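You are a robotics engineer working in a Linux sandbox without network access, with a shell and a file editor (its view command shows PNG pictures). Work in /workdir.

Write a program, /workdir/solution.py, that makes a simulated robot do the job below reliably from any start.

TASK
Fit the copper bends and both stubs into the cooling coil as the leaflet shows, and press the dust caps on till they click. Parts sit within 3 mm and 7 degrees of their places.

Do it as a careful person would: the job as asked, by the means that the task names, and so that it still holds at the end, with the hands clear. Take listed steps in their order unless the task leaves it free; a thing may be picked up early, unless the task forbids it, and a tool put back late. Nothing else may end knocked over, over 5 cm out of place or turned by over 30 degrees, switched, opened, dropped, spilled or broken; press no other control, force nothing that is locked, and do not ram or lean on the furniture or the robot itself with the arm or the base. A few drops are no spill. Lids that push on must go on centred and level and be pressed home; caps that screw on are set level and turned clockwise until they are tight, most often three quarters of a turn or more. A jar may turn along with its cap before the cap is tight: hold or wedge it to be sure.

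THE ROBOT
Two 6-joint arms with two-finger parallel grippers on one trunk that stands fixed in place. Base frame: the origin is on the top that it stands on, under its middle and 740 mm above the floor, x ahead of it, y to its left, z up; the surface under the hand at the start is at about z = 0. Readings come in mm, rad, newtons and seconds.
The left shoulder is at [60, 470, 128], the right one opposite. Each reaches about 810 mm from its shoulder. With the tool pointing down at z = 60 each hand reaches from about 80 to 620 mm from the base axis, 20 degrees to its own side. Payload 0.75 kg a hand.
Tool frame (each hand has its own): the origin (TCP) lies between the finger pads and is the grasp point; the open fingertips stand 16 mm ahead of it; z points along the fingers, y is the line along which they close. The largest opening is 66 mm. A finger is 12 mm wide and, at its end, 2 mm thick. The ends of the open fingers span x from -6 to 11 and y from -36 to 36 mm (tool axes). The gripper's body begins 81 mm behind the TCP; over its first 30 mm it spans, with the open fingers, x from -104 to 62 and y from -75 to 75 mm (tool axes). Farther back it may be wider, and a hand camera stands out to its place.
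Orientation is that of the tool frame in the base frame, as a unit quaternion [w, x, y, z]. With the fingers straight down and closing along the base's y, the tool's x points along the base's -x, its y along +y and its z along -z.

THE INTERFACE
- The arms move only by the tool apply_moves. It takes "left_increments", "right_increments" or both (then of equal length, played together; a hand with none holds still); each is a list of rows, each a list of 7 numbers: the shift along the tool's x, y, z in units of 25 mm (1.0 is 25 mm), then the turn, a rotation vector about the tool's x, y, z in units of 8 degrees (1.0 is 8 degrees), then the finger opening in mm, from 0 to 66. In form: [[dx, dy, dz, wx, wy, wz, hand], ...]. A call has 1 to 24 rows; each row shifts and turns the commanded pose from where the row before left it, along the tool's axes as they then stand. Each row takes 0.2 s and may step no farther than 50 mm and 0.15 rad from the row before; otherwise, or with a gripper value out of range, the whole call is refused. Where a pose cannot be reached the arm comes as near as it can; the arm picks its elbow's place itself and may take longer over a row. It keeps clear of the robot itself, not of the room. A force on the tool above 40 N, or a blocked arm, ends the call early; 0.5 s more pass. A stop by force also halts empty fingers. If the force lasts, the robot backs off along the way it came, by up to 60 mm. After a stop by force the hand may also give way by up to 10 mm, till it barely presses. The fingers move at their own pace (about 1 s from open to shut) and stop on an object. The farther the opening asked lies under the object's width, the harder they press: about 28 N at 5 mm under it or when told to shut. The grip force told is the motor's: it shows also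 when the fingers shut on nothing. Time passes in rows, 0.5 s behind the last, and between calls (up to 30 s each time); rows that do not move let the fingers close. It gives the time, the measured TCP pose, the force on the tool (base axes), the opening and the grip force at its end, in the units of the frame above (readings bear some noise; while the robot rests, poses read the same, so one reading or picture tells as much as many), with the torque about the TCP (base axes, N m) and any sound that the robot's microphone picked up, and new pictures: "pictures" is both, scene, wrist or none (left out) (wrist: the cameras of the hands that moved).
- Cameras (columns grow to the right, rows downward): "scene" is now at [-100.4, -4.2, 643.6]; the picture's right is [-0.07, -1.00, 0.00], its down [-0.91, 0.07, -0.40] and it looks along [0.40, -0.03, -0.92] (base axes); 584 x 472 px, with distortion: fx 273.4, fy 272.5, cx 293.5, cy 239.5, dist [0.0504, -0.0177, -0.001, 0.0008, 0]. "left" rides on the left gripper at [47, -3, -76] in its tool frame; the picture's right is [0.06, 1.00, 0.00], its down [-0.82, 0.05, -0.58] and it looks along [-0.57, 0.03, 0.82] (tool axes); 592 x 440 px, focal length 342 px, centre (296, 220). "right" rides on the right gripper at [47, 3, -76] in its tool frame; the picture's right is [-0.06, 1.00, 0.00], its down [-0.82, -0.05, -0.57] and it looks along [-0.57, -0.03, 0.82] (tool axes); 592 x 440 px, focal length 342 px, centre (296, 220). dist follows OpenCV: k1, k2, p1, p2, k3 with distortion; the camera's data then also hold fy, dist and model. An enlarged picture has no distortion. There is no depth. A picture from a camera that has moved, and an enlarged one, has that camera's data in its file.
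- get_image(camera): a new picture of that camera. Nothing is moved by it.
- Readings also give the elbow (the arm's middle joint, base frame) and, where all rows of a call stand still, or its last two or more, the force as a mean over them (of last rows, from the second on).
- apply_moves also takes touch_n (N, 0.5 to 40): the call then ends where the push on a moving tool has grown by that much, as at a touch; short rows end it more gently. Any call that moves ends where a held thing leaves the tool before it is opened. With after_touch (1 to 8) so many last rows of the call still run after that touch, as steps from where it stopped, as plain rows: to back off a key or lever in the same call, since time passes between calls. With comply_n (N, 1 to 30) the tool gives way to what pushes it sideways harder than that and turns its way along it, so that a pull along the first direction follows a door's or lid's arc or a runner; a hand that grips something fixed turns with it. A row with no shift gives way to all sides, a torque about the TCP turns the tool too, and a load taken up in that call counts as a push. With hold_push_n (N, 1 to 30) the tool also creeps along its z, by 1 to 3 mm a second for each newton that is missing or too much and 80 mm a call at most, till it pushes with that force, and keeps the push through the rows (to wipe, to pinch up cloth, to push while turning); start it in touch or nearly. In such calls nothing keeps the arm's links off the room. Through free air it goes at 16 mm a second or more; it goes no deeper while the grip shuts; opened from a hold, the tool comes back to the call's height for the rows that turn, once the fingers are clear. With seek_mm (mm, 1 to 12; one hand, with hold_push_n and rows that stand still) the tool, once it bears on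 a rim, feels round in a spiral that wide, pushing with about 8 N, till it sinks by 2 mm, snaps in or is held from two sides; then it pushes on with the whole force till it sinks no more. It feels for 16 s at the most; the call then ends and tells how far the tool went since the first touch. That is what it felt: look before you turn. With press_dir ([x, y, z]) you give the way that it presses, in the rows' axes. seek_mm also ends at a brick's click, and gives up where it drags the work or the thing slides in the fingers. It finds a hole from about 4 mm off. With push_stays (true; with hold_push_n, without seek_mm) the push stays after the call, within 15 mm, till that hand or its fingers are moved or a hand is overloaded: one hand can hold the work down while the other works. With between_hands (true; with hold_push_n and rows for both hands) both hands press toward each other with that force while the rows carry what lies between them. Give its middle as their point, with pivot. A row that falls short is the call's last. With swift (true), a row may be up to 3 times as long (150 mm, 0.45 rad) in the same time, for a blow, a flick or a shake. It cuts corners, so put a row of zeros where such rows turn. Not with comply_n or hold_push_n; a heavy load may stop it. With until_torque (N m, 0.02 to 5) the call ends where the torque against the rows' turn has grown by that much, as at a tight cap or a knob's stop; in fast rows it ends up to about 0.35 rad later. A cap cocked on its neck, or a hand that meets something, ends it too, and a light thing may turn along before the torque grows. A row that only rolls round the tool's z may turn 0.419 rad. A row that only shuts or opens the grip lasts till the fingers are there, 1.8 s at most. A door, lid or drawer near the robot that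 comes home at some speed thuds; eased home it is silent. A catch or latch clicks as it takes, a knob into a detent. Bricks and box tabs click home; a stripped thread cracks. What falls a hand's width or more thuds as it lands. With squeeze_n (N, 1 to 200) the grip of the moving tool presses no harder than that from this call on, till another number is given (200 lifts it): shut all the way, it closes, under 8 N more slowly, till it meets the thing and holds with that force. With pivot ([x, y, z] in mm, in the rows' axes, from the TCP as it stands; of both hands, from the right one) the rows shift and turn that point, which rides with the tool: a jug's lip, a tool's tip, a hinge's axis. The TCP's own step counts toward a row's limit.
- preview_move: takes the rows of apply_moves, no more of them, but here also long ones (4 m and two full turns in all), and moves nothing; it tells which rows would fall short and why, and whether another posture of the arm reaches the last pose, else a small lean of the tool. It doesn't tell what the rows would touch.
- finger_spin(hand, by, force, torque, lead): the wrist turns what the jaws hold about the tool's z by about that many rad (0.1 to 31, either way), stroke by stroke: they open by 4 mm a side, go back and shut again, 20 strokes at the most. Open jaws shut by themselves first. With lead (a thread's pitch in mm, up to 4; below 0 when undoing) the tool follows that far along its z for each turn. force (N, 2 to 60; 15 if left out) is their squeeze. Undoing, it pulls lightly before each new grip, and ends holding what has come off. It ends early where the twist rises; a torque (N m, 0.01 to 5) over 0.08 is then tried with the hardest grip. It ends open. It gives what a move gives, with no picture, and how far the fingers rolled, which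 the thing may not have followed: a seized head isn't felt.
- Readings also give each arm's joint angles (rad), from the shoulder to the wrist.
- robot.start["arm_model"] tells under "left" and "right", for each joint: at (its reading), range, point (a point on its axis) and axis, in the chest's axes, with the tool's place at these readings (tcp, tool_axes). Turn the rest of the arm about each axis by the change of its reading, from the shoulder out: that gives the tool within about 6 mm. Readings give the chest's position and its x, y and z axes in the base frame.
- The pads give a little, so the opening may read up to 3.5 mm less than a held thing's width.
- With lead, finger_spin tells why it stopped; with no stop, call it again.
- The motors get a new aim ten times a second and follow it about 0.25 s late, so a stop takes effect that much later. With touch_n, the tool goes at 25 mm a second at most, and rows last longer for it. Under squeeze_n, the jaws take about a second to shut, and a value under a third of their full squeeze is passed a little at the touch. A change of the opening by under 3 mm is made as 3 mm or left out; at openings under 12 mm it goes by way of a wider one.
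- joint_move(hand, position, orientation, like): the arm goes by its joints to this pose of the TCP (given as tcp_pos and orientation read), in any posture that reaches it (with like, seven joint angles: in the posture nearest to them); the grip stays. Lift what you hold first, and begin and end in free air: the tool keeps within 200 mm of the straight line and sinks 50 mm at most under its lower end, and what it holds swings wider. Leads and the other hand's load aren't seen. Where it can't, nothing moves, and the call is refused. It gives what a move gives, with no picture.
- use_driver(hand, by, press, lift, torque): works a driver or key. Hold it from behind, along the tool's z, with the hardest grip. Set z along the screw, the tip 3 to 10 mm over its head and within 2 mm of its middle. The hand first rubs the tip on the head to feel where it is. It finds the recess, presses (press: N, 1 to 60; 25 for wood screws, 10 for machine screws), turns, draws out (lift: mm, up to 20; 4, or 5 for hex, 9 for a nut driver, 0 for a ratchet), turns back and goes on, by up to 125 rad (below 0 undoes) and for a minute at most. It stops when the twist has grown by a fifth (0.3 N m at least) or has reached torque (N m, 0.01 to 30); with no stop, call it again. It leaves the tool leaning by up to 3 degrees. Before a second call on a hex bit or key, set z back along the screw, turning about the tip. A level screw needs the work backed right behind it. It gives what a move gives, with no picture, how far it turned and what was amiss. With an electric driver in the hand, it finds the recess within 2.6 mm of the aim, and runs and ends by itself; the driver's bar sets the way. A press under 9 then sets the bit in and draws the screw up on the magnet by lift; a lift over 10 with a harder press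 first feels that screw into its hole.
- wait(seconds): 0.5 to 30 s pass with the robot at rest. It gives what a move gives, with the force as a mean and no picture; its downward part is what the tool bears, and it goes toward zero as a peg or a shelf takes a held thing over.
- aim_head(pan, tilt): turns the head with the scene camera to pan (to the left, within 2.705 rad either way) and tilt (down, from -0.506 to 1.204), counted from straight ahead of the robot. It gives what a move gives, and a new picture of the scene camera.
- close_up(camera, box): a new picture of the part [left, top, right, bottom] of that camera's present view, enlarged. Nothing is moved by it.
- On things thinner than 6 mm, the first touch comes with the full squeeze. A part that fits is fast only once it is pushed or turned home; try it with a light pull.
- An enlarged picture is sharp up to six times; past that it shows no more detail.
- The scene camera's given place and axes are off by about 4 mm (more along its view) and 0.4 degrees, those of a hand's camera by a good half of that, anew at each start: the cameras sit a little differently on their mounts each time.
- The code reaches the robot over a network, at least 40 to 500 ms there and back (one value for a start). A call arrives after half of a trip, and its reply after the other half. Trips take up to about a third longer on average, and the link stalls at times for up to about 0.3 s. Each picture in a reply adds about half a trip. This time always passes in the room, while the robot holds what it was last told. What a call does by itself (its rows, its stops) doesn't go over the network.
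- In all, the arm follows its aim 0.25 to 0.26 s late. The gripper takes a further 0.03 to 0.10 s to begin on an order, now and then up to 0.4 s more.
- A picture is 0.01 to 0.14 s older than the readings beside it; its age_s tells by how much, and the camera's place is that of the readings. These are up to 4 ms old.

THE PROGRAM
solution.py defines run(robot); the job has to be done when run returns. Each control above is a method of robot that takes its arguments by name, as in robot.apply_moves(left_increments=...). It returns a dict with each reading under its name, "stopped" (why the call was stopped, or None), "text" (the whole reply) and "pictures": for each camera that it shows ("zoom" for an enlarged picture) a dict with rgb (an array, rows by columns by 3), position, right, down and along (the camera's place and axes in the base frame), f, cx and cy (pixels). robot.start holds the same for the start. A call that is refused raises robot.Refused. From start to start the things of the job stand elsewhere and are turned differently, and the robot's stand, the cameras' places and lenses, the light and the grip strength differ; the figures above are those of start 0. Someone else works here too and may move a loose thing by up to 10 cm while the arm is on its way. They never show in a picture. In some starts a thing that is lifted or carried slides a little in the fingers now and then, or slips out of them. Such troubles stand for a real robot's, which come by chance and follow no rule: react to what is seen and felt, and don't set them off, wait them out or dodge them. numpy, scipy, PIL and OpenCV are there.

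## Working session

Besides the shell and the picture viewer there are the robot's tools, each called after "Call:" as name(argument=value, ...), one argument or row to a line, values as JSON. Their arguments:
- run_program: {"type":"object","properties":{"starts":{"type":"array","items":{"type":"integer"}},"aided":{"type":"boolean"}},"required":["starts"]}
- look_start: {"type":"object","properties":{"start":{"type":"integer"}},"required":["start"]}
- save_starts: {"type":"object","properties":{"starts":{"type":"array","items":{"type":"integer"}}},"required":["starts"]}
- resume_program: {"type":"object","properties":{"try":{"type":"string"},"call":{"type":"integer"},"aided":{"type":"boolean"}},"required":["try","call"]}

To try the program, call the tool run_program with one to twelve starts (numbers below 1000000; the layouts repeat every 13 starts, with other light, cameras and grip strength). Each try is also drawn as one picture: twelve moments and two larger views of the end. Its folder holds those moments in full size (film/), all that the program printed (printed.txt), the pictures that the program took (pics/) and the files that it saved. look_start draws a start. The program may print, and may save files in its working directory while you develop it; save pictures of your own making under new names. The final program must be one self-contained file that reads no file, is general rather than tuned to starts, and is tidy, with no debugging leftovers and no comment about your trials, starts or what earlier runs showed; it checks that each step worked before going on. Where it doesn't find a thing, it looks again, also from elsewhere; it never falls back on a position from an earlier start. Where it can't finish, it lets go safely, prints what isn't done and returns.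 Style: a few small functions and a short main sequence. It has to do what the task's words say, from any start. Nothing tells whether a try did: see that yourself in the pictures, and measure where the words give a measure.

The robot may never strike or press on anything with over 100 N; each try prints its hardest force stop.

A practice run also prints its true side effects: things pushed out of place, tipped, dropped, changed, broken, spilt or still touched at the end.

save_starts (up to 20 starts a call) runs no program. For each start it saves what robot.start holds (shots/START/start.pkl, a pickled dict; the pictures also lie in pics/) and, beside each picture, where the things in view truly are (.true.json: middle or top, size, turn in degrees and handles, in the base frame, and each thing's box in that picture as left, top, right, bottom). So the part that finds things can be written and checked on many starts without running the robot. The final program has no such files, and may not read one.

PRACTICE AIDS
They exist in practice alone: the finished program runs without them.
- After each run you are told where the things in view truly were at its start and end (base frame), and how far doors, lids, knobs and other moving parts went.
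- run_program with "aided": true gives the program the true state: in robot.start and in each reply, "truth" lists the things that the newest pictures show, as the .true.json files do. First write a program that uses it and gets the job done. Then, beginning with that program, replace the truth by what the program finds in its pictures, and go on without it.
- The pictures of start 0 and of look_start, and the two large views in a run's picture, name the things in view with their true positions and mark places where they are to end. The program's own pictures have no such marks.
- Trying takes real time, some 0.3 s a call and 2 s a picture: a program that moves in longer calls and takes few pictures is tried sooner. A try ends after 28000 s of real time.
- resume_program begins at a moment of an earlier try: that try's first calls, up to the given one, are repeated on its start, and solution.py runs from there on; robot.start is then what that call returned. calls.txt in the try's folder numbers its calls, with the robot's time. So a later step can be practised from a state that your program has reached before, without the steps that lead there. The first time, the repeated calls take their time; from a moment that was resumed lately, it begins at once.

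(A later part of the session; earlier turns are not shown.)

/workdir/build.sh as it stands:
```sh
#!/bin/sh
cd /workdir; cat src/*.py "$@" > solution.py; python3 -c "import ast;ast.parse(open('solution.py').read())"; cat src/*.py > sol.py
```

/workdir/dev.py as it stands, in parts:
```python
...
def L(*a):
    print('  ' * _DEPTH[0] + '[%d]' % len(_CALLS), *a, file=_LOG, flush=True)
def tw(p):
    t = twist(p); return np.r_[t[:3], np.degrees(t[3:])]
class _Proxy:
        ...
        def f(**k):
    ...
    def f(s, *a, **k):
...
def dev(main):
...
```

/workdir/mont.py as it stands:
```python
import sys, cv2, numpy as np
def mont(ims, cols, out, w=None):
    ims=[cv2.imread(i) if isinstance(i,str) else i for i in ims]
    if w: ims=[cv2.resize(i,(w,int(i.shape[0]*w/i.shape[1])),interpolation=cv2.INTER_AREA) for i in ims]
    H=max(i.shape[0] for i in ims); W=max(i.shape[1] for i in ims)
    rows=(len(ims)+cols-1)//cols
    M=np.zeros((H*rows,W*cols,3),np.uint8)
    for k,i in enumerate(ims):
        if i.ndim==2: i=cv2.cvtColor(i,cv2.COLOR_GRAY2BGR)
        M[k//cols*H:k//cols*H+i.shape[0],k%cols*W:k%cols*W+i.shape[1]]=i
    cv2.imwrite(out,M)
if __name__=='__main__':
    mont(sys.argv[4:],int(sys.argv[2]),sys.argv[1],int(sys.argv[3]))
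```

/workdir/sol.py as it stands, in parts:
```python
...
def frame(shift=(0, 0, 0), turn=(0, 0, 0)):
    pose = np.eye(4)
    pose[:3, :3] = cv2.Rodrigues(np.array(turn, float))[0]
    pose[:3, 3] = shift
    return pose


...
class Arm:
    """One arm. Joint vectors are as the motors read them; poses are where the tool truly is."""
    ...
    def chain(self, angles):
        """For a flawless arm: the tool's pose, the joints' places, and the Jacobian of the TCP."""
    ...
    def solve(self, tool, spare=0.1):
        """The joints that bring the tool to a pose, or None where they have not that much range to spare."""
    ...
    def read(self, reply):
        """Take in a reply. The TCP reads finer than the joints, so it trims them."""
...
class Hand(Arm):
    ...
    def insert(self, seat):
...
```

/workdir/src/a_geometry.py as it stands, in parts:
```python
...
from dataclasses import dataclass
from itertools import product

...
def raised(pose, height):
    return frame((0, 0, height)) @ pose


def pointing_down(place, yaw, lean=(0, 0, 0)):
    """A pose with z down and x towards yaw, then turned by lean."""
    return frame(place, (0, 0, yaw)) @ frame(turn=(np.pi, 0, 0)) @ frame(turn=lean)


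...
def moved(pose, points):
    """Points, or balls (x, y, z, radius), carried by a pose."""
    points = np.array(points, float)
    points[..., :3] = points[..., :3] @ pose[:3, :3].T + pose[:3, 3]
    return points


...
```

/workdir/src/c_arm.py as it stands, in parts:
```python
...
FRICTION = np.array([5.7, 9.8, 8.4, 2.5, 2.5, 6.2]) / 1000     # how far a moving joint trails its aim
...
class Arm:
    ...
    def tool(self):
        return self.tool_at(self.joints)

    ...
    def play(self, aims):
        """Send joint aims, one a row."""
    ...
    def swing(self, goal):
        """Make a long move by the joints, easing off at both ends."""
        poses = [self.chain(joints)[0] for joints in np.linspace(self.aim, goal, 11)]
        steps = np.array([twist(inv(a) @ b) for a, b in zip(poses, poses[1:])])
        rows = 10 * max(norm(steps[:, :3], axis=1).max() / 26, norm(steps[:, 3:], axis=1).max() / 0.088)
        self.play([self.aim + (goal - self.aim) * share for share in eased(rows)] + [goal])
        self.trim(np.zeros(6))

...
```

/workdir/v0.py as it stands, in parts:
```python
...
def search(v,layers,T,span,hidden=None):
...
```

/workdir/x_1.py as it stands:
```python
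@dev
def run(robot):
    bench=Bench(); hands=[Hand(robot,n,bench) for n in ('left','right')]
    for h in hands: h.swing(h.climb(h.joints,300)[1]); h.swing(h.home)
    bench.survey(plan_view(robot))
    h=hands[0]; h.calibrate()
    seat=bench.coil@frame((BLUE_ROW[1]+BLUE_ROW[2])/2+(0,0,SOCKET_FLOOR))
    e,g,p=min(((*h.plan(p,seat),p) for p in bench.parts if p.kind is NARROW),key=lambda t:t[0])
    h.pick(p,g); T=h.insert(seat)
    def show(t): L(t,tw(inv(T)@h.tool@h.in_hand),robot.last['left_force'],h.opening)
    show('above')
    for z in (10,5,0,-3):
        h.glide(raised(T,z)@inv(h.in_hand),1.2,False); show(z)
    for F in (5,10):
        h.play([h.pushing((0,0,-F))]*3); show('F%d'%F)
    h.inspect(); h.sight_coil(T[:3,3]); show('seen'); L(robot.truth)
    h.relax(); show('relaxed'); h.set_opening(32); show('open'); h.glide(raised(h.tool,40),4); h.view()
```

```bash
cd /workdir && sed -i 's/from itertools import product/from itertools import islice, product/' src/a_geometry.py && cat > lint.py <<'E'
import dis,builtins,sys,re,types
src=open('solution.py').read(); code=compile(src,'solution.py','exec'); m=types.ModuleType('x'); sys.modules['x']=m; g=m.__dict__; exec(code,g)
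def walk(c):
    for i in dis.get_instructions(c):
        if i.opname=='LOAD_GLOBAL' and i.argval not in g and not hasattr(builtins,i.argval): print('UNDEFINED',i.argval,c.co_name)
    for k in c.co_consts:
        if hasattr(k,'co_code'): walk(k)
walk(code)
s=open('sol.py').read()
un=[n for n in set(re.findall(r'def (\w+)',s))|{k for k in g if re.search(r'\b'+k+r'\b',s)} if len(re.findall(r'\b'+n+r'\b',s))==1 and n not in('run','__init__')]
if un: print('unused',un)
long=[i+1 for i,l in enumerate(s.splitlines()) if len(l)>120]
if long: print('long lines',long)
E
echo 'python3 lint.py' >> build.sh; ./build.sh dev.py x_1.py
```

```text
unused ['park', 'CAP_DEPTH', 'insert', 'relax', 'SPARE', 'Hand', 'plan_view', 'pick', 'pushing', 'Bench', 'calibrate', 'SOCKET_FLOOR', 'survey']
long lines [205, 614, 713, 714, 894, 906]
```

Call:
run_program(
  starts=[2],
  aided=true,
)

```text
start 2: the program ran to its end; ended at 113 s after 80 calls; force stops 0; side effects: none; picture: runs/010_start2/film.png
truly, at the start (base frame, mm): narrow coil bend middle [226.0, 371.0, 35.0], turned -92.0 degrees; narrow coil bend middle [272.0, 369.0, 35.0], turned -92.0 degrees; narrow coil bend middle [318.0, 367.0, 35.0], turned -92.0 degrees; narrow coil bend middle [363.0, 365.0, 35.0], turned -92.0 degrees; narrow coil bend middle [104.0, -197.0, 35.0], turned -98.0 degrees; narrow coil bend middle [149.0, -203.0, 35.0], turned -98.0 degrees; wide coil bend middle [195.0, -209.0, 37.0], turned -98.0 degrees; inlet stub middle [337.0, 85.0, 36.0], turned 13.0 degrees; wide outlet stub middle [354.0, -124.0, 31.0], turned -25.0 degrees; red dust cap middle [389.0, -74.0, 9.0], turned 125.0 degrees; blue dust cap middle [157.0, -321.0, 9.0], turned 35.0 degrees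; finned cooling coil middle [223.0, 74.0, 62.0], turned -90.0 degrees; leaflet middle [550.0, 201.0, 133.0], turned -91.0 degrees; drilled kitting block middle [172.0, -206.0, 10.0], turned -8.0 degrees; drilled kitting block middle [295.0, 368.0, 10.0], turned -2.0 degrees
truly, at the end (base frame, mm): narrow coil bend middle [245.0, 140.0, 139.0], turned -89.0 degrees; narrow coil bend middle [272.0, 369.0, 35.0], turned -92.0 degrees; narrow coil bend middle [318.0, 367.0, 35.0], turned -92.0 degrees; narrow coil bend middle [363.0, 365.0, 35.0], turned -92.0 degrees; narrow coil bend middle [104.0, -197.0, 35.0], turned -98.0 degrees; narrow coil bend middle [149.0, -203.0, 35.0], turned -98.0 degrees; wide coil bend middle [195.0, -209.0, 37.0], turned -98.0 degrees; inlet stub middle [337.0, 85.0, 36.0], turned 13.0 degrees; wide outlet stub middle [354.0, -124.0, 31.0], turned -25.0 degrees; red dust cap middle [389.0, -74.0, 9.0], turned 125.0 degrees; blue dust cap middle [157.0, -321.0, 9.0], turned 35.0 degrees; finned cooling coil middle [223.0, 74.0, 62.0], turned -90.0 degrees; drilled kitting block middle [295.0, 368.0, 10.0], turned -2.0 degrees; leaflet middle [550.0, 201.0, 133.0], turned -91.0 degrees; drilled kitting block middle [172.0, -206.0, 10.0], turned -8.0 degrees
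```

```bash
cd /workdir; d=$(ls -d runs/* | tail -1); cut -c1-420 $d/log.txt; ls $d | head -60 | tr '\n' ' '; python3 mont.py tmp/m.png 4 500 $d/v*.jpg
```

```text
[14] spot coil [223.65  70.73   0.    -0.    -0.   -90.04] [('wide b', 196, -214, 8), ('narrow', 150, -207, 8), ('narrow', 104, -200, 8), ('narrow', 364, 361, 8), ('narrow', 318, 363, 8), ('narrow', 272, 364, 8), ('narrow', 226, 366, 8), ('red ca', 389, -78, 0), ('blue c', 157, -326, 0), ('outlet', 355, -128, 0), ('inlet ', 336, 82, 0)] missing []
[17] travel left 2 calls, to [316. 218. 245.] miss [0.01 3.72 0.27] q [ 0.73 -0.04  1.57  0.1   1.54 -2.15]
[19] travel left 1 calls, to [277. 102. 207.] miss [0.2  1.01 1.15] q [ 1.01  0.17  1.44  0.06  1.44 -1.54]
[21] travel left 1 calls, to [249. 253. 200.] miss [-2.16 -3.46 -0.12] q [ 0.86 -0.16  1.85 -0.03  1.56 -1.2 ]
[23] travel left 1 calls, to [238.   6. 211.] miss [-0.29  1.97 -0.68] q [ 1.32  0.41  1.09 -0.3   1.52 -1.05]
[25] travel left 1 calls, to [177. 263. 196.] miss [-1.04 -0.78  0.86] q [ 1.16 -0.6   2.25 -0.14  1.2  -0.09]
[27] travel left 1 calls, to [169. 200. 213.] miss [-2.66  2.8  -1.7 ] q [ 1.04 -0.33  1.98  0.22  1.32  0.31]
[29] travel left 1 calls, to [159.  18. 195.] miss [3.57 1.65 0.62] q [ 1.48  0.43  1.11 -0.27  1.7   0.68]
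[31] travel left 1 calls, to [135. 122. 270.] miss [-1.2  -3.16  0.23] q [ 1.28 -0.06  1.51  0.13  1.62  1.17]
[33] travel left 1 calls, to [166.  64. 194.] miss [1.08 3.06 0.06] q [ 1.38  0.21  1.41 -0.13  1.52  1.96]
[35] travel left 1 calls, to [174. -31. 216.] miss [ 1.9   1.83 -0.79] q [ 1.38  0.5   0.89 -0.07  1.63  2.22]
[36] learn_errors left 10 of 10 off [-0.5  -0.05  0.1   0.48  2.26 -1.91 -0.23  0.05 -0.4 ] base [ 7.31 -2.74 -0.17] rms [0.44 0.96 0.78 0.31 0.18 0.16]
[36] learn_errors left 10 of 10 off [-0.5  -0.04  0.1   0.48  2.27 -1.9  -0.23  0.05 -0.41] base [ 7.36 -2.77 -0.13] rms [0.41 0.94 0.81 0.3  0.16 0.15]
[36] learn_errors left 10 of 10 off [-0.5  -0.04  0.09  0.48  2.27 -1.9  -0.23  0.05 -0.4 ] base [ 7.34 -2.73 -0.12] rms [0.4  0.99 0.79 0.32 0.17 0.15]
[36] plan left narrow bend [ 150. -207.    8.] -> [246. 137. 111.] effort inf None 0.0s
[36] plan left narrow bend [ 104. -200.    8.] -> [246. 137. 111.] effort 4.5 cost 1.9 0.0s
[36] plan left narrow bend [364. 361.   8.] -> [246. 137. 111.] effort 2.4 cost 0.0 0.0s
[36] plan left narrow bend [318. 363.   8.] -> [246. 137. 111.] effort 2.4 cost 0.0 0.0s
[36] plan left narrow bend [272. 364.   8.] -> [246. 137. 111.] effort 2.4 cost 0.0 0.0s
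[36] plan left narrow bend [226. 366.   8.] -> [246. 137. 111.] effort 2.4 cost 0.0 0.0s
[38] travel left 2 calls, to [228. 360.  99.] miss [ 1.89 -3.96  2.17] q [ 0.37 -0.54  2.53  0.22  1.06 -1.31]
[39] set_opening 32.7 -> 33.0
[40] sight narrow bend 0.95 at [227.11 365.05   6.27] moved [ 0.95 -1.41 -1.7 ] [0.01 0.01 0.39]
[43] settle 3 calls, miss [ 1.33  0.83 -1.56] [ 0.26 -0.18  0.02]
[44] sight narrow bend 0.79 at [227.47 365.9    6.73] moved [0.37 0.85 0.46] [-0.01 -0.01  0.16]
[45] settle 1 calls, miss [ 0.16 -0.78 -1.09] [0.25 0.14 0.29]
[46] sight narrow bend 0.75 at [227.53 366.34   7.13] moved [0.06 0.44 0.4 ] [-0.02  0.02 -0.1 ]
[51] settle 5 calls, miss [-0.57  0.31  1.18] [ 0.04 -0.   -0.65]
[52] set_opening 0 -> 11.4
[55] inspect 0.87 change [ 0.03 -0.09 -0.64 -0.4   0.86  0.53] opening 11.4
[57] travel left 2 calls, to [248. 139. 197.] miss [ 1.78  3.4  -3.74] q [ 1.02 -0.06  1.75  0.12  1.23 -0.53]
[58] inspect 0.76 change [-0.12  0.1   0.29 -0.14  0.11 -0.33] opening 11.4
[59] sight_coil 0.90 [ 0.41 -0.6  -0.01] [-0.1  -0.21  0.02]
[61] settle 2 calls, miss [ 0.49  0.25 -1.03] [-0.06  0.1  -0.1 ]
[62] inspect 0.75 change [ 0.16  0.04  0.2  -0.15 -0.19 -0.24] opening 11.4
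[63] sight_coil 0.89 [ 0.42 -0.36  0.05] [-0.13 -0.2   0.23]
[68] settle 5 calls, miss [-1.2  -0.84  0.8 ] [ 0.11 -0.18  0.25]
[68] above [-0.87  1.15 15.81  0.06  0.18 -0.26] [2.3, -3.7, -2.2] 11.4
[69] 10 [-0.81 -2.26 10.05 -0.13  0.14  0.52] [-0.9, -0.9, 6.0] 11.4
[70] 5 [-2.16 -2.69  9.5  -0.39  0.56  0.11] [-0.4, 1.9, 12.5] 11.4
[71] 0 [-2.39 -2.25  0.1  -0.38  0.6   0.05] [-0.4, 2.0, 1.3] 11.2
[72] -3 [-2.37 -2.35  0.01 -0.3   0.59  0.46] [0.8, 1.3, 8.5] 11.2
[73] F5 [-2.22 -2.45  0.   -0.38  0.54  0.4 ] [0.0, -0.3, 12.3] 11.2
[74] F10 [-0.87 -1.54 -0.65 -0.15  0.31  0.33] [0.5, -2.3, 13.4] 11.2
[75] inspect 0.68 change [-0.06 -0.01 -0.2   0.25 -0.11 -0.94] opening 11.2
[76] sight_coil 0.88 [ 0.26 -0.36 -0.11] [-0.2  -0.14  0.16]
[76] seen [-0.97 -1.11 -0.45  0.3   0.41  1.18] [0.5, -2.3, 13.4] 11.2
[76] [{'name': 'narrow coil bend', 'centre': [245.0, 140.0, 139.0], 'size': [55.0, 13.0, 53.0], 'yaw': -90.0, 'tilt': 1, 'foot_top_z': [112.0, 166.0]}, {'name': 'narrow coil bend', 'centre': [272.0, 369.0, 35.0], 'size': [55.0, 13.0, 53.0], 'yaw': -92.0, 'tilt': 0, 'foot_top_z': [8.0, 61.0]}, {'name': 'narrow coil bend', 'centre': [318.0, 367.0, 35.0], 'size': [55.0, 13.0, 53.0], 'yaw': -92.0, 'tilt': 0, 'foot_top_z'
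[77] relaxed [-1.03 -1.26 -0.36  0.26  0.39  1.35] [0.5, -1.5, -0.8] 11.2
[78] set_opening 32 -> 32.2
[78] open [-1.57 -1.65 -0.19  0.16  0.53  1.37] [0.2, -1.8, -0.6] 32.2
calls.pkl calls.txt film film.png log.txt pics printed.txt solution.py v0015.jpg v0015.pkl v0018.jpg v0018.pkl v0020.jpg v0020.pkl v0022.jpg v0022.pkl v0024.jpg v0024.pkl v0026.jpg v0026.pkl v0028.jpg v0028.pkl v0030.jpg v0030.pkl v0032.jpg v0032.pkl v0034.jpg v0034.pkl v0036.jpg v0036.pkl v0040.jpg v0040.pkl v0044.jpg v0044.pkl v0046.jpg v0046.pkl v0055.jpg v0055.pkl v0058.jpg v0058.pkl v0059.jpg v0059.pkl v0062.jpg v0062.pkl v0063.jpg v0063.pkl v0075.jpg v0075.pkl v0076.jpg v0076.pkl v0080.jpg v0080.pkl 
```

View /workdir/tmp/m.png

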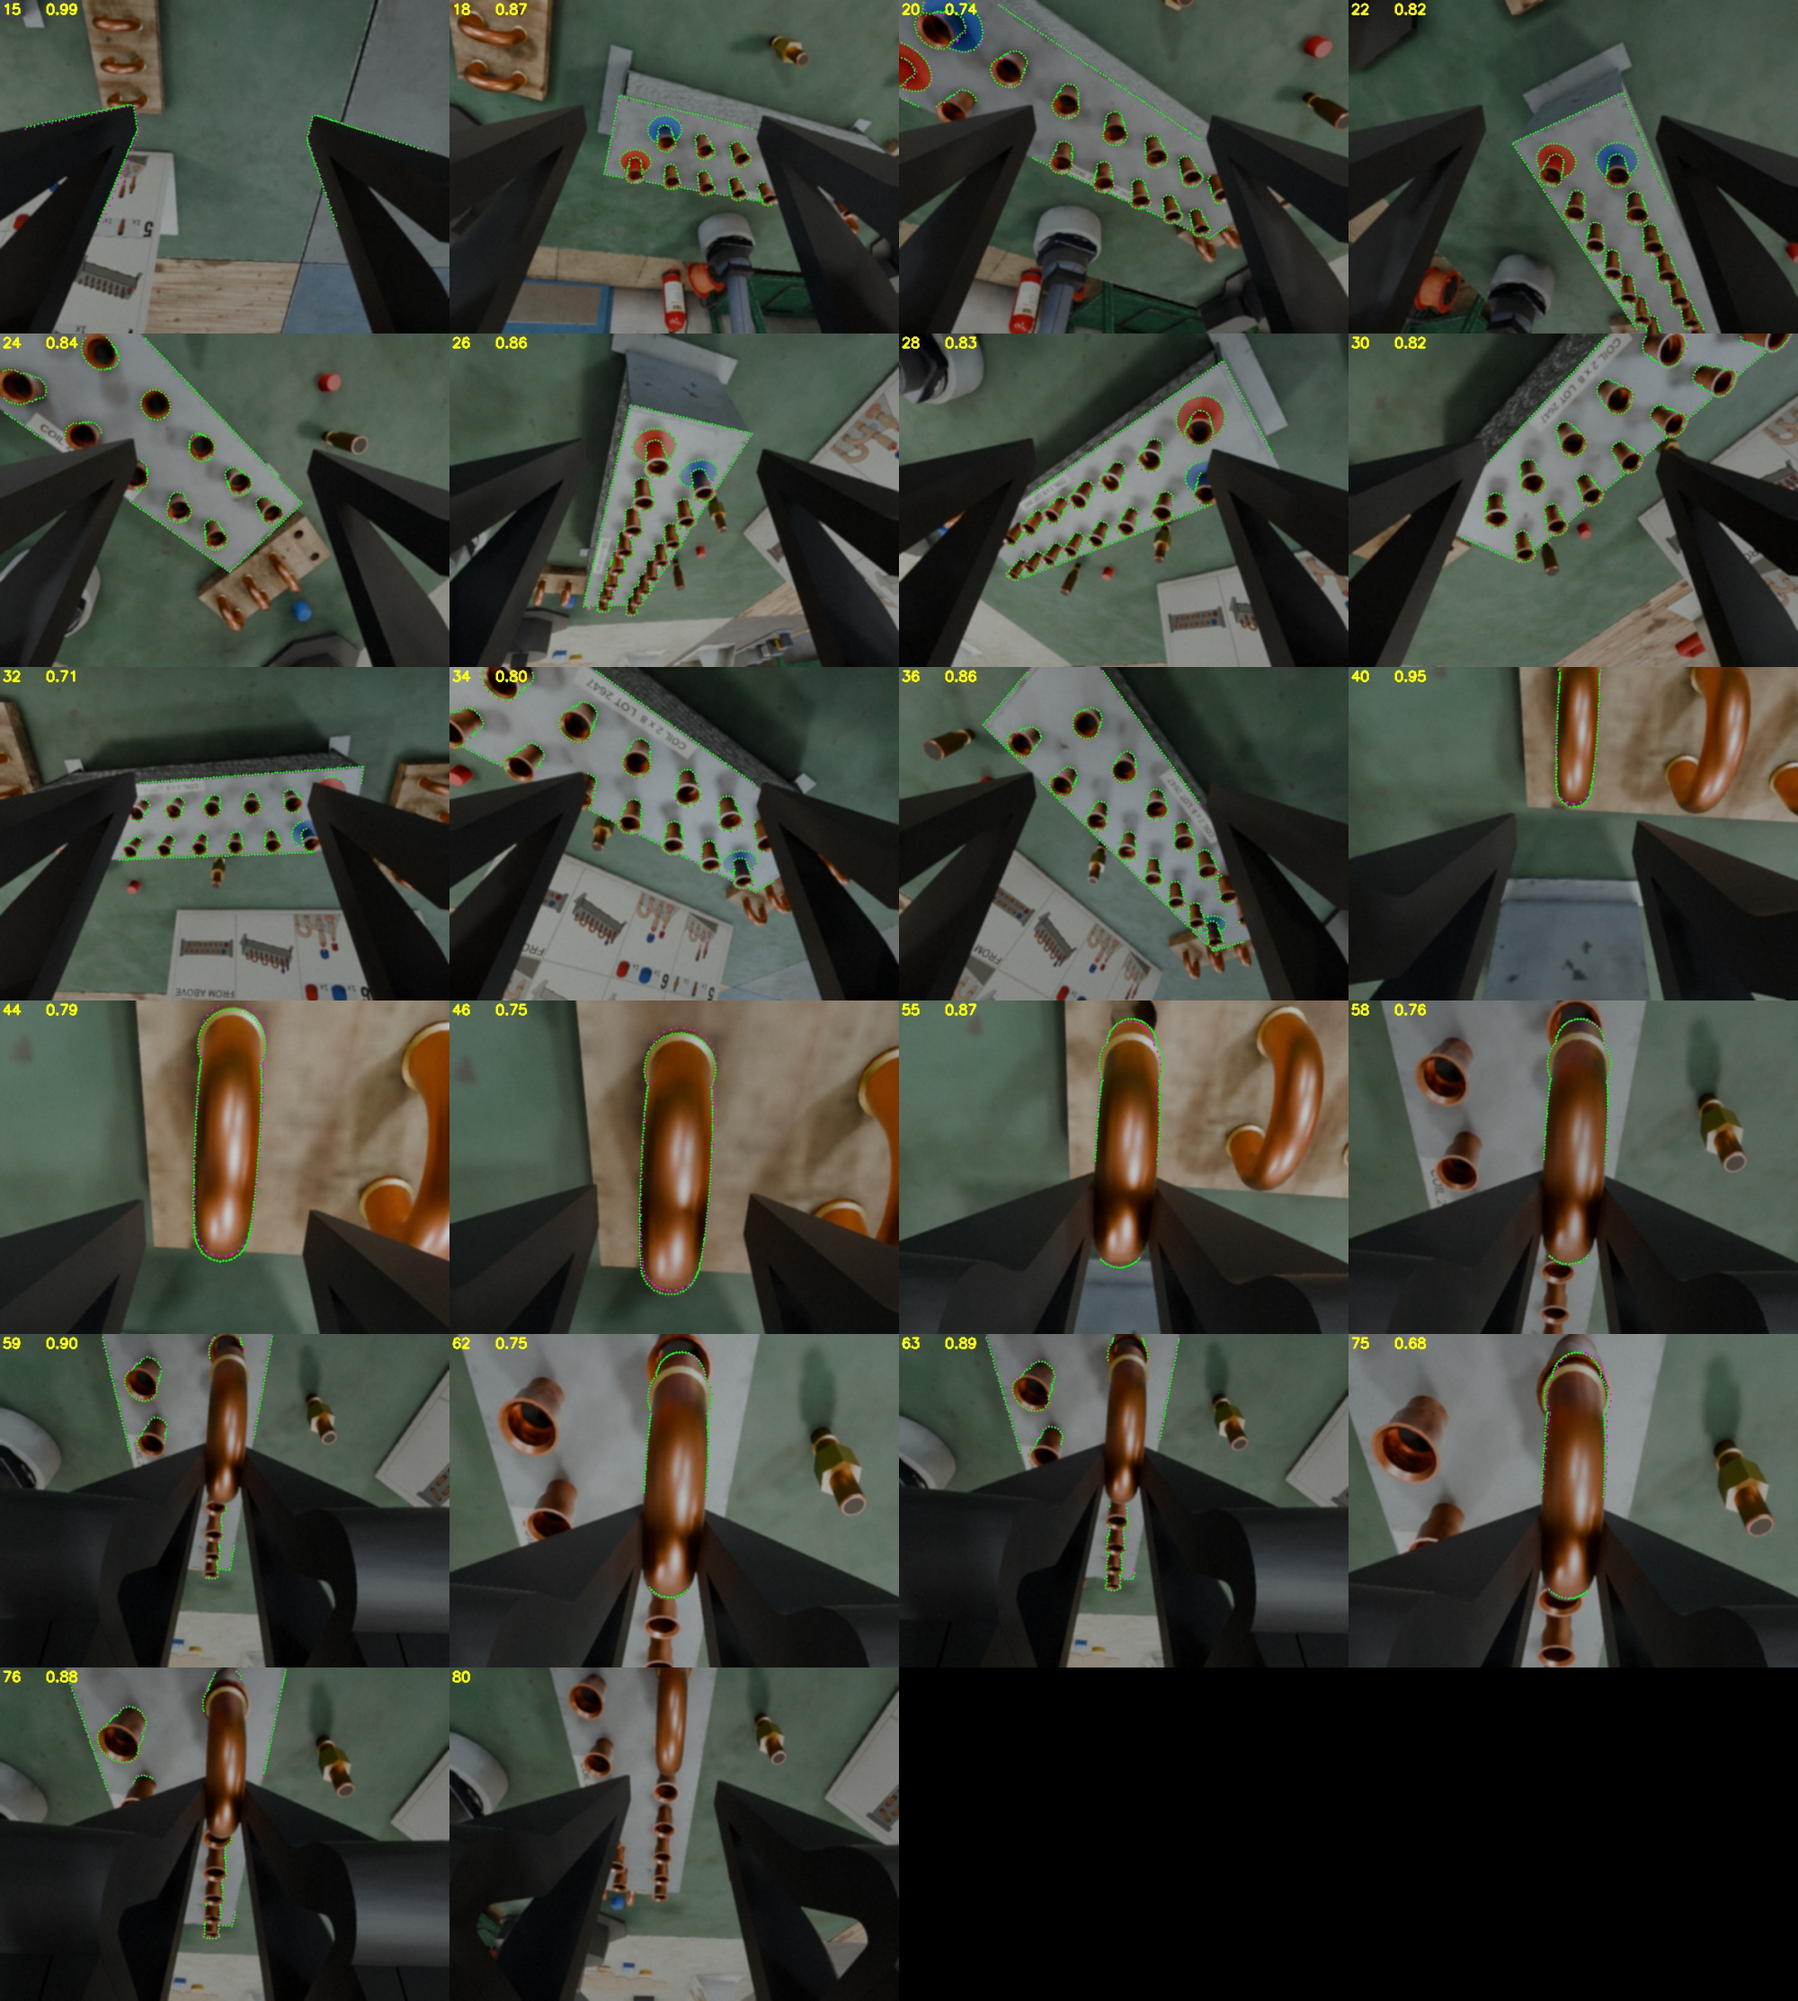

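```bash
cd /workdir && cat > j1.py <<'E'
from sol import *
import pickle,sys
np.set_printoptions(precision=1,suppress=True,linewidth=220,floatmode='fixed',sign=' ')
def load(d,name):
    C,S=pickle.load(open(d+'/calls.pkl','rb'))
    class R: start=dict(S,pictures=pickle.load(open('shots/0/start.pkl','rb'))['pictures'])
    a=Arm(R,name); T=a.chain(a.joints)[0]; out=[]
    for i,(n,k,r) in enumerate(C):
        qs=[]
        for row in k.get(name+'_increments',[]):
            T=T@frame(np.array(row[:3])*25,np.radians(row[3:6])*8); qs.append(a.solve(T,-1))
        if name+'_tcp_pos' in r:
            a.read(r); out.append((i+1,n,qs,a.solve(T,-1),a.joints,r))
    return a,out
if __name__=='__main__':
    a,out=load(sys.argv[1],sys.argv[2]); f=lambda v:' '.join('%6.1f'%x for x in np.clip(v*1e3,-999,999))
    for p,o in zip(out,out[1:]):
        if int(sys.argv[3])<=o[0]<=int(sys.argv[4]): print('%3d %2d'%(o[0],len(o[2])),'dcmd',f(o[3]-p[3]),'| dq',f(o[4]-p[4]),'| cmd-q',f(o[3]-o[4]))
E
python3 j1.py runs/010_start2 left 15 80; python3 -c "
import pickle
C,S=pickle.load(open('runs/010_start2/calls.pkl','rb'));print(C[70][2]['text']);print(C[70][2].keys())"
```

```text
 16 24 dcmd  714.0  288.0 -122.8   77.3 -227.0 -999.0 | dq  719.5  271.0 -110.2   63.3 -228.8 -999.0 | cmd-q    9.9   12.9  -15.7   -2.0    1.0   -1.6
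 17 10 dcmd  148.9   60.1  -25.6   16.1  -47.3 -348.3 | dq  148.5   61.8  -29.8   16.7  -50.9 -347.0 | cmd-q   10.3   11.1  -11.5   -2.6    4.5   -2.9
 19  7 dcmd  284.5  209.8 -136.0  -38.1  -99.3  609.1 | dq  290.9  214.8 -142.0  -45.1  -98.3  600.0 | cmd-q    3.9    6.1   -5.4    4.3    3.5    6.2
 21  8 dcmd -147.1 -331.2  414.4  -88.6  123.2  339.7 | dq -137.4 -325.4  410.2  -83.7  120.5  339.0 | cmd-q   -5.8    0.2   -1.2   -0.5    6.2    6.9
 23 12 dcmd  454.1  572.3 -758.9 -264.4  -35.9  156.0 | dq  448.6  571.5 -754.7 -271.4  -25.1  161.0 | cmd-q   -0.2    1.0   -5.4    6.4   -4.7    1.9
 25 15 dcmd -164.2 -999.0  999.0  164.4 -321.6  957.6 | dq -153.7 -999.0  999.0  159.3 -329.8  963.0 | cmd-q  -10.8    4.7   -3.1   11.6    3.5   -3.5
 27 10 dcmd -126.3  267.1 -266.7  362.7  119.8  396.4 | dq -127.7  258.5 -251.9  362.6  116.8  391.0 | cmd-q   -9.4   13.3  -17.9   11.7    6.5    1.9
 29  9 dcmd  439.3  760.3 -882.3 -490.0  377.1  372.2 | dq  423.9  768.9 -890.2 -483.1  382.4  368.0 | cmd-q    6.0    4.7  -10.0    4.8    1.2    6.1
 31 10 dcmd -192.4 -493.0  408.1  394.9  -75.3  494.9 | dq -174.4 -478.9  391.5  384.3  -71.6  498.0 | cmd-q  -12.0   -9.5    6.6   15.4   -2.4    3.0
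 33 10 dcmd   96.3  276.8  -98.9 -253.7 -106.6  785.6 | dq   84.1  259.7  -80.2 -248.0 -108.5  787.0 | cmd-q    0.1    7.7  -12.1    9.6   -0.5    1.5
 35  6 dcmd   -2.7  289.9 -521.6   61.1  116.2  260.6 | dq   -2.2  296.7 -529.1   58.9  120.4  253.0 | cmd-q   -0.4    0.8   -4.6   11.8   -4.7    9.1
 37 24 dcmd -913.4 -944.2  999.0  259.8 -521.9 -999.0 | dq -905.9 -938.7  999.0  279.1 -531.9 -999.0 | cmd-q   -7.9   -4.7    1.3   -7.4    5.3   -0.4
 38  7 dcmd  -96.4  -99.7  156.8   27.4  -55.1 -337.5 | dq -100.5 -101.2  153.8   27.4  -51.7 -340.0 | cmd-q   -3.9   -3.2    4.3   -7.4    2.0    2.1
 39  5 dcmd   -0.0    0.0    0.0    0.0    0.0   -0.0 | dq    0.0   -1.8    4.2   -0.2   -6.3   -6.0 | cmd-q   -3.9   -1.4    0.0   -7.2    8.3    8.1
 41  9 dcmd   11.3   60.7   57.2   -3.4 -101.7  -20.4 | dq   -1.3   52.7   54.8    7.9  -96.6  -35.0 | cmd-q    8.8    6.6    2.4  -18.5    3.2   22.7
 42  2 dcmd    5.4  -22.4  -18.1  -11.1    8.5   26.9 | dq   10.2  -20.1   -1.3  -16.9    6.6   39.0 | cmd-q    4.0    4.2  -14.4  -12.7    5.1   10.7
 43  2 dcmd  -13.0   28.8   -0.5    7.3   -5.5  -21.3 | dq  -15.2   26.1   -1.4   10.8   -4.2  -33.0 | cmd-q    6.2    7.0  -13.5  -16.2    3.8   22.4
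 45  8 dcmd   13.8   44.5   59.9   12.0  -90.5  -19.3 | dq   12.2   48.9   41.3    8.3  -89.8  -13.0 | cmd-q    7.7    2.6    5.1  -12.4    3.1   16.1
 47  2 dcmd  -17.4  -26.5    0.8    0.8    9.3   -3.9 | dq   -3.7  -20.5    2.6    0.2   10.0    0.0 | cmd-q   -5.9   -3.3    3.3  -11.8    2.3   12.2
 48  2 dcmd   -2.5   25.7  -17.4    0.6   -7.8   -2.1 | dq   -5.6   13.3   -2.7    1.6   -9.9   -1.0 | cmd-q   -2.9    9.2  -11.4  -12.8    4.4   11.1
 49  2 dcmd   12.2  -21.4   17.8   -4.8    8.1   -1.5 | dq    7.7  -10.1    2.6   -6.5    6.7    1.0 | cmd-q    1.7   -2.1    3.8  -11.1    5.8    8.6
 50  2 dcmd  -15.2   23.8  -17.3    4.4   -5.9   -2.1 | dq  -10.9   13.0   -0.9    5.2   -3.7   -5.0 | cmd-q   -2.7    8.6  -12.6  -11.9    3.7   11.5
 51  2 dcmd   14.1  -23.2    8.2    0.2    6.3   13.3 | dq    3.8  -11.5   -1.0   -0.3    9.2   14.0 | cmd-q    7.7   -3.1   -3.5  -11.4    0.8   10.8
 52  5 dcmd    0.0    0.0   -0.0   -0.0   -0.0    0.0 | dq    1.7   -0.1   -0.3   -0.2   -0.2    0.0 | cmd-q    6.0   -3.0   -3.1  -11.2    1.0   10.8
 53 11 dcmd   -3.2  -39.5  -39.8  -17.9   68.0   25.6 | dq    0.7  -37.6  -28.2  -14.0   59.7   21.0 | cmd-q    2.1   -4.9  -14.8  -15.0    9.3   15.4
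 54  6 dcmd   -3.0  -55.9  -63.0  -14.8  118.3   31.8 | dq    0.5  -65.2  -55.7  -20.6  113.4   40.0 | cmd-q   -1.4    4.3  -22.0   -9.3   14.3    7.1
 56  8 dcmd    9.6  -93.5 -255.9  -26.0  338.1   79.4 | dq    3.8  -91.8 -259.9  -26.2  346.8   72.0 | cmd-q    4.4    2.6  -18.0   -9.1    5.6   14.5
 57 13 dcmd  647.3  586.7 -516.7  -66.7 -169.9  675.5 | dq  648.7  579.0 -515.3  -79.4 -170.1  689.0 | cmd-q    3.0   10.3  -19.4    3.6    5.7    1.1
 60  8 dcmd    5.2   19.5   71.3   13.7  -78.2  -23.1 | dq    6.7   20.4   47.4   10.8  -69.4  -14.0 | cmd-q    1.6    9.5    4.4    6.5   -3.1   -8.0
 61  2 dcmd  -13.8  -26.7    4.5    2.9   -4.4   -6.5 | dq   -4.4  -10.4    8.1    3.2   -8.5   -7.0 | cmd-q   -7.8   -6.8    0.9    6.2    1.0   -7.5
 64  2 dcmd    5.2   22.1    4.0    1.8   -3.5   -3.2 | dq   -0.2    3.8    6.1    3.9   -7.5   -9.0 | cmd-q   -2.4   11.5   -1.2    4.0    5.0   -1.7
 65  2 dcmd    1.6  -20.7  -18.4   -5.9    7.9   15.5 | dq    0.5   -0.3   -3.2   -6.8    9.7    7.0 | cmd-q   -1.3   -9.0  -16.5    5.0    3.1    6.8
 66  2 dcmd   -3.3   -1.0   13.2    8.2   -7.9  -13.5 | dq   -0.2   -5.7   -0.1    8.9   -6.8   -3.0 | cmd-q   -4.4   -4.3   -3.2    4.2    2.0   -3.7
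 67  2 dcmd    1.1   22.0    1.1   -7.2    6.1   13.1 | dq   -1.5    9.3    0.1   -7.7   11.4    5.0 | cmd-q   -1.8    8.4   -2.3    4.8   -3.3    4.4
 68  2 dcmd    6.6  -22.8   -1.4    7.5  -10.7  -14.7 | dq    3.4   -6.8   -0.2    7.2   -9.2   -7.0 | cmd-q    1.4   -7.6   -3.6    5.0   -4.9   -3.3
 69  6 dcmd  -12.7   23.9   17.4   -6.0  -16.6   11.9 | dq   -5.0    7.5   10.8   -4.0  -20.4    7.0 | cmd-q   -6.2    8.7    3.1    3.1   -1.0    1.6
 70  6 dcmd   11.4    3.6   12.9    6.0  -16.4  -14.8 | dq    0.2   -1.2    4.4    2.1  -10.8   -9.0 | cmd-q    4.9   13.5   11.6    6.9   -6.6   -4.2
 71 10 dcmd   -0.0    3.9   12.6    1.0  -16.4   -2.5 | dq    0.9    6.9   24.3    2.4  -31.4   -5.0 | cmd-q    4.0   10.6   -0.1    5.5    8.4   -1.6
 72  5 dcmd   -0.0    2.5    7.5   -2.4   -4.8   10.9 | dq   -0.3    0.3   -0.1   -0.2   -0.2    7.0 | cmd-q    4.3   12.7    7.5    3.2    3.8    2.3
 73  3 dcmd   -7.8    6.0    0.1   -2.0    2.7   -0.6 | dq    0.6   -0.2    0.1   -1.7    0.1    0.0 | cmd-q   -4.1   18.8    7.5    3.0    6.3    1.6
 74  3 dcmd    0.6    7.1    7.5   -4.2    6.3   -0.0 | dq   -0.8   -0.4    2.2    1.6    4.0   -2.0 | cmd-q   -2.6   26.3   12.8   -2.8    8.6    3.6
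 77  2 dcmd   -0.8  -24.8  -21.1    6.5  -10.8   -2.0 | dq    0.6    0.0   -0.4   -1.7   -0.2    4.0 | cmd-q   -4.1    1.6   -7.9    5.5   -2.0   -2.4
 78  4 dcmd   -0.0   -0.0    0.0    0.0   -0.0   -0.0 | dq   -0.0   -0.3    0.1   -0.0   -2.8    0.0 | cmd-q   -4.1    1.8   -8.0    5.5    0.8   -2.4
 79 11 dcmd    3.0  -34.1 -116.8  -11.1  130.5   28.8 | dq    0.7  -25.2 -104.8   -9.6  121.1   21.0 | cmd-q   -1.8   -7.1  -20.1    3.9   10.3    5.5
clock: 103.5
left_tcp_pos: [242.3, 129.6, 162.2]
left_orientation: [0.1, 0.69, 0.712, -0.084]
left_force: [-0.4, 2.0, 1.3]
left_ft_torque: [-0.21, -0.07, 0.07]
left_opening: 11.2
left_finger_force: 33.0
left_joint angles: [1.021, -0.037, 0.0, 1.861, 0.126, 1.086, -0.564]
left_elbow: [85.0, 429.0, 430.1]
right_tcp_pos: [288.4, -501.4, 298.3]
right_orientation: [0.001, -0.001, 1.0, 0.009]
right_force: [0.3, 1.3, 0.2]
right_ft_torque: [0.01, 0.01, -0.01]
right_opening: 66.0
right_finger_force: 0.2
right_joint angles: [-0.152, -0.396, 0.0, 1.73, 0.017, 1.81, -0.15]
right_elbow: [-0.2, -461.0, 428.1]
left joints allow a turn about the tool's z of: [2.443, -3.491]
chest position: [0.0, -0.1, 128.1]
chest axes: [[1.0, 0.0, 0.0], [0.0, 1.0, 0.0], [0.0, 0.0, 1.0]]
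head pan, tilt: [0.002, 1.197]
dict_keys(['stopped', 'text', 'clock', 'left_tcp_pos', 'left_orientation', 'left_force', 'left_ft_torque', 'left_opening', 'left_finger_force', 'left_joint angles', 'left_elbow', 'right_tcp_pos', 'right_orientation', 'right_force', 'right_ft_torque', 'right_opening', 'right_finger_force', 'right_joint angles', 'right_elbow', "left joints allow a turn about the tool's z of", 'chest position', 'chest axes', 'head pan, tilt', 'truth', 'pictures'])
```

```bash
cd /workdir && cat > x_2.py <<'E'
@dev
def run(robot):
    a=Arm(robot,'left')
    T=pointing_down((250,140,215),np.pi/2,(0,-.2,0))
    r=robot.joint_move(hand='left',position=T[:3,3].tolist(),orientation=np.roll(Rotation.from_matrix(T[:3,:3]).as_quat(),1).tolist())
    a.read(r); a.aim=a.joints
    L('after joint_move',tw(inv(T)@a.tool))
    for n in (1,1,1,1,1,1,2,2,2,2,6,6,6,6): a.play([a.aim]*n)
    for j in (0,1,2,3,4,5):
        for s in (1,-1):
            for k in range(9): a.play([a.aim+np.eye(6)[j]*0.004*s]*2)
E
./build.sh dev.py x_2.py >/dev/null; python3 - <<'E'
p='/workdir/j1.py'; s=open(p).read()
s=s.replace("a.read(r); out","a.read(r); T=a.chain(a.joints)[0] if n=='joint_move' and k['hand']==name else T; out")
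open(p,'w').write(s)
E
```

```text
(no output)
```

Call:
run_program(
  starts=[2],
  aided=true,
)

```text
start 2: the program ran to its end; ended at 123 s after 123 calls; force stops 0; side effects: none; picture: runs/011_start2/film.png
truly, at the start (base frame, mm): narrow coil bend middle [226.0, 371.0, 35.0], turned -92.0 degrees; narrow coil bend middle [272.0, 369.0, 35.0], turned -92.0 degrees; narrow coil bend middle [318.0, 367.0, 35.0], turned -92.0 degrees; narrow coil bend middle [363.0, 365.0, 35.0], turned -92.0 degrees; narrow coil bend middle [104.0, -197.0, 35.0], turned -98.0 degrees; narrow coil bend middle [149.0, -203.0, 35.0], turned -98.0 degrees; wide coil bend middle [195.0, -209.0, 37.0], turned -98.0 degrees; inlet stub middle [337.0, 85.0, 36.0], turned 13.0 degrees; wide outlet stub middle [354.0, -124.0, 31.0], turned -25.0 degrees; red dust cap middle [389.0, -74.0, 9.0], turned 125.0 degrees; blue dust cap middle [157.0, -321.0, 9.0], turned 35.0 degrees; finned cooling coil middle [223.0, 74.0, 62.0], turned -90.0 degrees; leaflet middle [550.0, 201.0, 133.0], turned -91.0 degrees; drilled kitting block middle [172.0, -206.0, 10.0], turned -8.0 degrees; drilled kitting block middle [295.0, 368.0, 10.0], turned -2.0 degrees
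truly, at the end (base frame, mm): narrow coil bend middle [226.0, 371.0, 35.0], turned -92.0 degrees; narrow coil bend middle [272.0, 369.0, 35.0], turned -92.0 degrees; narrow coil bend middle [318.0, 367.0, 35.0], turned -92.0 degrees; narrow coil bend middle [363.0, 365.0, 35.0], turned -92.0 degrees; narrow coil bend middle [104.0, -197.0, 35.0], turned -98.0 degrees; narrow coil bend middle [149.0, -203.0, 35.0], turned -98.0 degrees; wide coil bend middle [195.0, -209.0, 37.0], turned -98.0 degrees; inlet stub middle [337.0, 85.0, 36.0], turned 13.0 degrees; wide outlet stub middle [354.0, -124.0, 31.0], turned -25.0 degrees; red dust cap middle [389.0, -74.0, 9.0], turned 125.0 degrees; blue dust cap middle [157.0, -321.0, 9.0], turned 35.0 degrees; finned cooling coil middle [223.0, 74.0, 62.0], turned -90.0 degrees; drilled kitting block middle [295.0, 368.0, 10.0], turned -2.0 degrees; drilled kitting block middle [172.0, -206.0, 10.0], turned -8.0 degrees; leaflet middle [550.0, 201.0, 133.0], turned -91.0 degrees
```

```bash
cd /workdir && d=$(ls -d runs/* | tail -1); cat $d/log.txt; python3 j1.py $d left 0 15; cat > j2.py <<'E'
from j1 import *
a,out=load(sys.argv[1],'left')
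E=np.array([o[3]-o[4] for o in out])*1e3; Q=np.array([o[4] for o in out])*1e3
for j in range(6):
    sl=slice(14+18*j,15+18*(j+1)); print(j,E[sl,j],'others sd',np.diff(Q[sl],axis=0).std(0))
E
python3 j2.py $d
```

```text
[1] after joint_move [ 1.96  3.18  9.6   0.62  1.31 -0.81]
  2  1 dcmd   -0.0    0.0   -0.0    0.0    0.0    0.0 | dq    0.3   -1.2    1.9    0.2   -1.0    0.0 | cmd-q   -0.3    1.2   -1.9   -0.2    1.0   -0.0
  3  1 dcmd    0.0    0.0   -0.0    0.0    0.0    0.0 | dq    0.0   -0.7    0.9    0.1   -0.4    0.0 | cmd-q   -0.3    1.9   -2.7   -0.2    1.4   -0.0
  4  1 dcmd   -0.0    0.0   -0.0    0.0    0.0   -0.0 | dq   -0.6    0.1    0.2    1.7    0.1    0.0 | cmd-q    0.3    1.8   -3.0   -1.9    1.3   -0.0
  5  1 dcmd   -0.0    0.0    0.0    0.0    0.0   -0.0 | dq   -0.1   -0.1    0.1   -0.1    0.2    0.0 | cmd-q    0.4    1.9   -3.1   -1.9    1.1   -0.0
  6  1 dcmd    0.0    0.0   -0.0    0.0    0.0    0.0 | dq    0.5   -0.1    0.9    0.2    0.7    0.0 | cmd-q   -0.1    2.0   -4.1   -2.0    0.5   -0.0
  7  1 dcmd   -0.0    0.0   -0.0    0.0    0.0   -0.0 | dq    0.2   -0.5    0.5    0.1   -0.4    0.0 | cmd-q   -0.3    2.5   -4.6   -2.1    0.9   -0.0
  8  2 dcmd   -0.0    0.0   -0.0    0.0    0.0    0.0 | dq    0.0   -0.4    0.6    0.1   -0.1    0.0 | cmd-q   -0.3    2.9   -5.1   -2.1    0.9   -0.0
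  9  2 dcmd   -0.0    0.0   -0.0    0.0    0.0   -0.0 | dq    0.2   -0.1    0.1    0.1    0.1    0.0 | cmd-q   -0.5    3.0   -5.2   -2.2    0.8   -0.0
 10  2 dcmd   -0.0   -0.0    0.0   -0.0    0.0    0.0 | dq    0.1   -0.2    0.2    0.0    0.3    0.0 | cmd-q   -0.5    3.2   -5.5   -2.2    0.6   -0.0
 11  2 dcmd   -0.0    0.0   -0.0    0.0    0.0   -0.0 | dq    0.2   -0.1    0.1    0.1    0.1    0.0 | cmd-q   -0.7    3.3   -5.5   -2.3    0.5   -0.0
 12  6 dcmd   -0.0    0.0   -0.0    0.0    0.0   -0.0 | dq    0.6   -2.0    1.6    0.3   -2.2   -2.0 | cmd-q   -1.3    5.3   -7.2   -2.7    2.7    2.0
 13  6 dcmd   -0.0    0.0   -0.0    0.0    0.0   -0.0 | dq    0.2   -0.3   -0.0    0.1    0.1    0.0 | cmd-q   -1.5    5.5   -7.2   -2.7    2.6    2.0
 14  6 dcmd   -0.0    0.0   -0.0    0.0    0.0   -0.0 | dq    0.1   -0.2    0.2    0.0    0.3    0.0 | cmd-q   -1.5    5.7   -7.4   -2.8    2.3    2.0
 15  6 dcmd   -0.0    0.0   -0.0    0.0    0.0   -0.0 | dq    0.7   -0.3   -0.0   -0.7    0.1    0.0 | cmd-q   -2.2    6.0   -7.4   -2.1    2.2    2.0
0 [ -2.2   1.6  -3.5   0.4  -1.9   0.3  -2.0   2.8  -0.8  -0.2  -4.3  -8.2  -9.5  -8.6 -10.7 -12.1  -8.5 -10.1 -12.9] others sd [ 4.3  0.5  0.6  1.8  2.2  1.3]
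1 [ 9.0 13.2 17.1 21.0 21.9 21.4 24.1 21.5 18.8 19.7 15.7 11.6  7.6  4.0  2.3  0.4  1.7 -2.2 -3.4] others sd [ 0.5  3.0  0.2  1.7  2.5  1.0]
2 [ -7.1  -2.8  -2.8  -2.1  -0.8   0.1   0.2  -0.9  -1.6  -2.2  -6.4 -10.4 -14.7 -16.6 -19.2 -20.2 -13.6 -17.7 -14.1] others sd [ 0.2  1.0  4.2  0.6  2.2  0.0]
3 [-0.2  3.8  1.0  5.1  2.1  6.0  1.0  1.3  3.3  4.4  0.4 -2.7 -6.6 -4.6 -8.6  1.5 -2.6 -6.5 -5.5] others sd [ 0.2  0.5  0.5  5.1  1.2  0.7]
4 [-4.9 -0.8  3.0  1.9  0.6 -1.1  3.7  6.7  0.0  4.0 -2.9 -2.2 -6.1 -5.4 -9.3 -1.1 -3.2 -7.5 -5.7] others sd [ 0.3  0.4  0.4  1.0  4.9  0.9]
5 [ 7.0 13.0 10.0 14.0 12.0 11.0 15.0 16.0 13.0 11.0  7.0  3.0  5.0  1.0  4.0  7.0  3.0  4.0 -0.0] others sd [ 0.2  0.2  0.3  0.6  2.2  4.5]
```

```bash
cd /workdir && cat > x_2.py <<'E'
@dev
def run(robot):
    a=Arm(robot,'left'); rng=np.random.default_rng(1)
    a.aim=a.solve(pointing_down(a.tool[:3,3],np.pi))
    T=pointing_down((245,60,215),np.pi/2,(0,-.2,0)); P=(3,0,45)
    a.swing(a.solve(raised(T,40))); a.swing(a.solve(T))
    d=np.sign(a.solve(raised(T,-5))-a.solve(T)); F=FRICTION
    S=np.array([7,11,11,8,8,8])/1000
    def A(g,g0): return [g-(F+.012)*d]*2+[g+F*d]*2
    def A2(g,g0): return [g+F*d]*2
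    def B(g,g0): return [g+S*d*k for k in (-2.5,2.5,-2.2,1.9,-1.6,1.3,-1,.7,0)]
    def C(g,g0): return [g+S*d*k for k in (-1.7,-1.7,1.4,1.4,-1.1,-1.1,.8,.8,0)]
    def D(g,g0): return [g-(F+.012)*d]*2+[g+(F-k)*d for k in (.008,.004,0,0)]
    def D2(g,g0): return [(g+g0)/2+F*d]+[g+F*d]*2
    for name,f1,f2 in (('wind',A,A2),('dith',B,B),('slowdith',C,C),('windslow',D,D2)):
        E=[];Q=[]
        for k in range(9):
            G=frame(rng.uniform(-1.5,1.5,3))@T; g=a.solve(G); a.play(f1(g,g)); e=[moved(a.tool,P)-moved(G,P)]; q=[a.joints-g]
            G=raised(G,-5); g2=a.solve(G); a.play(f2(g2,g)); e.append(moved(a.tool,P)-moved(G,P)); q.append(a.joints-g2); E.append(np.concatenate(e)); Q.append(np.concatenate(q)*1e3)
        L(name,'mean',np.mean(E,0),'sd',np.std(E,0)); L('    q mean',np.mean(Q,0).round(1),'sd',np.std(Q,0).round(1))
    L(a.droop*1e3)
E
./build.sh dev.py x_2.py >/dev/null
```

```text
(no output)
```

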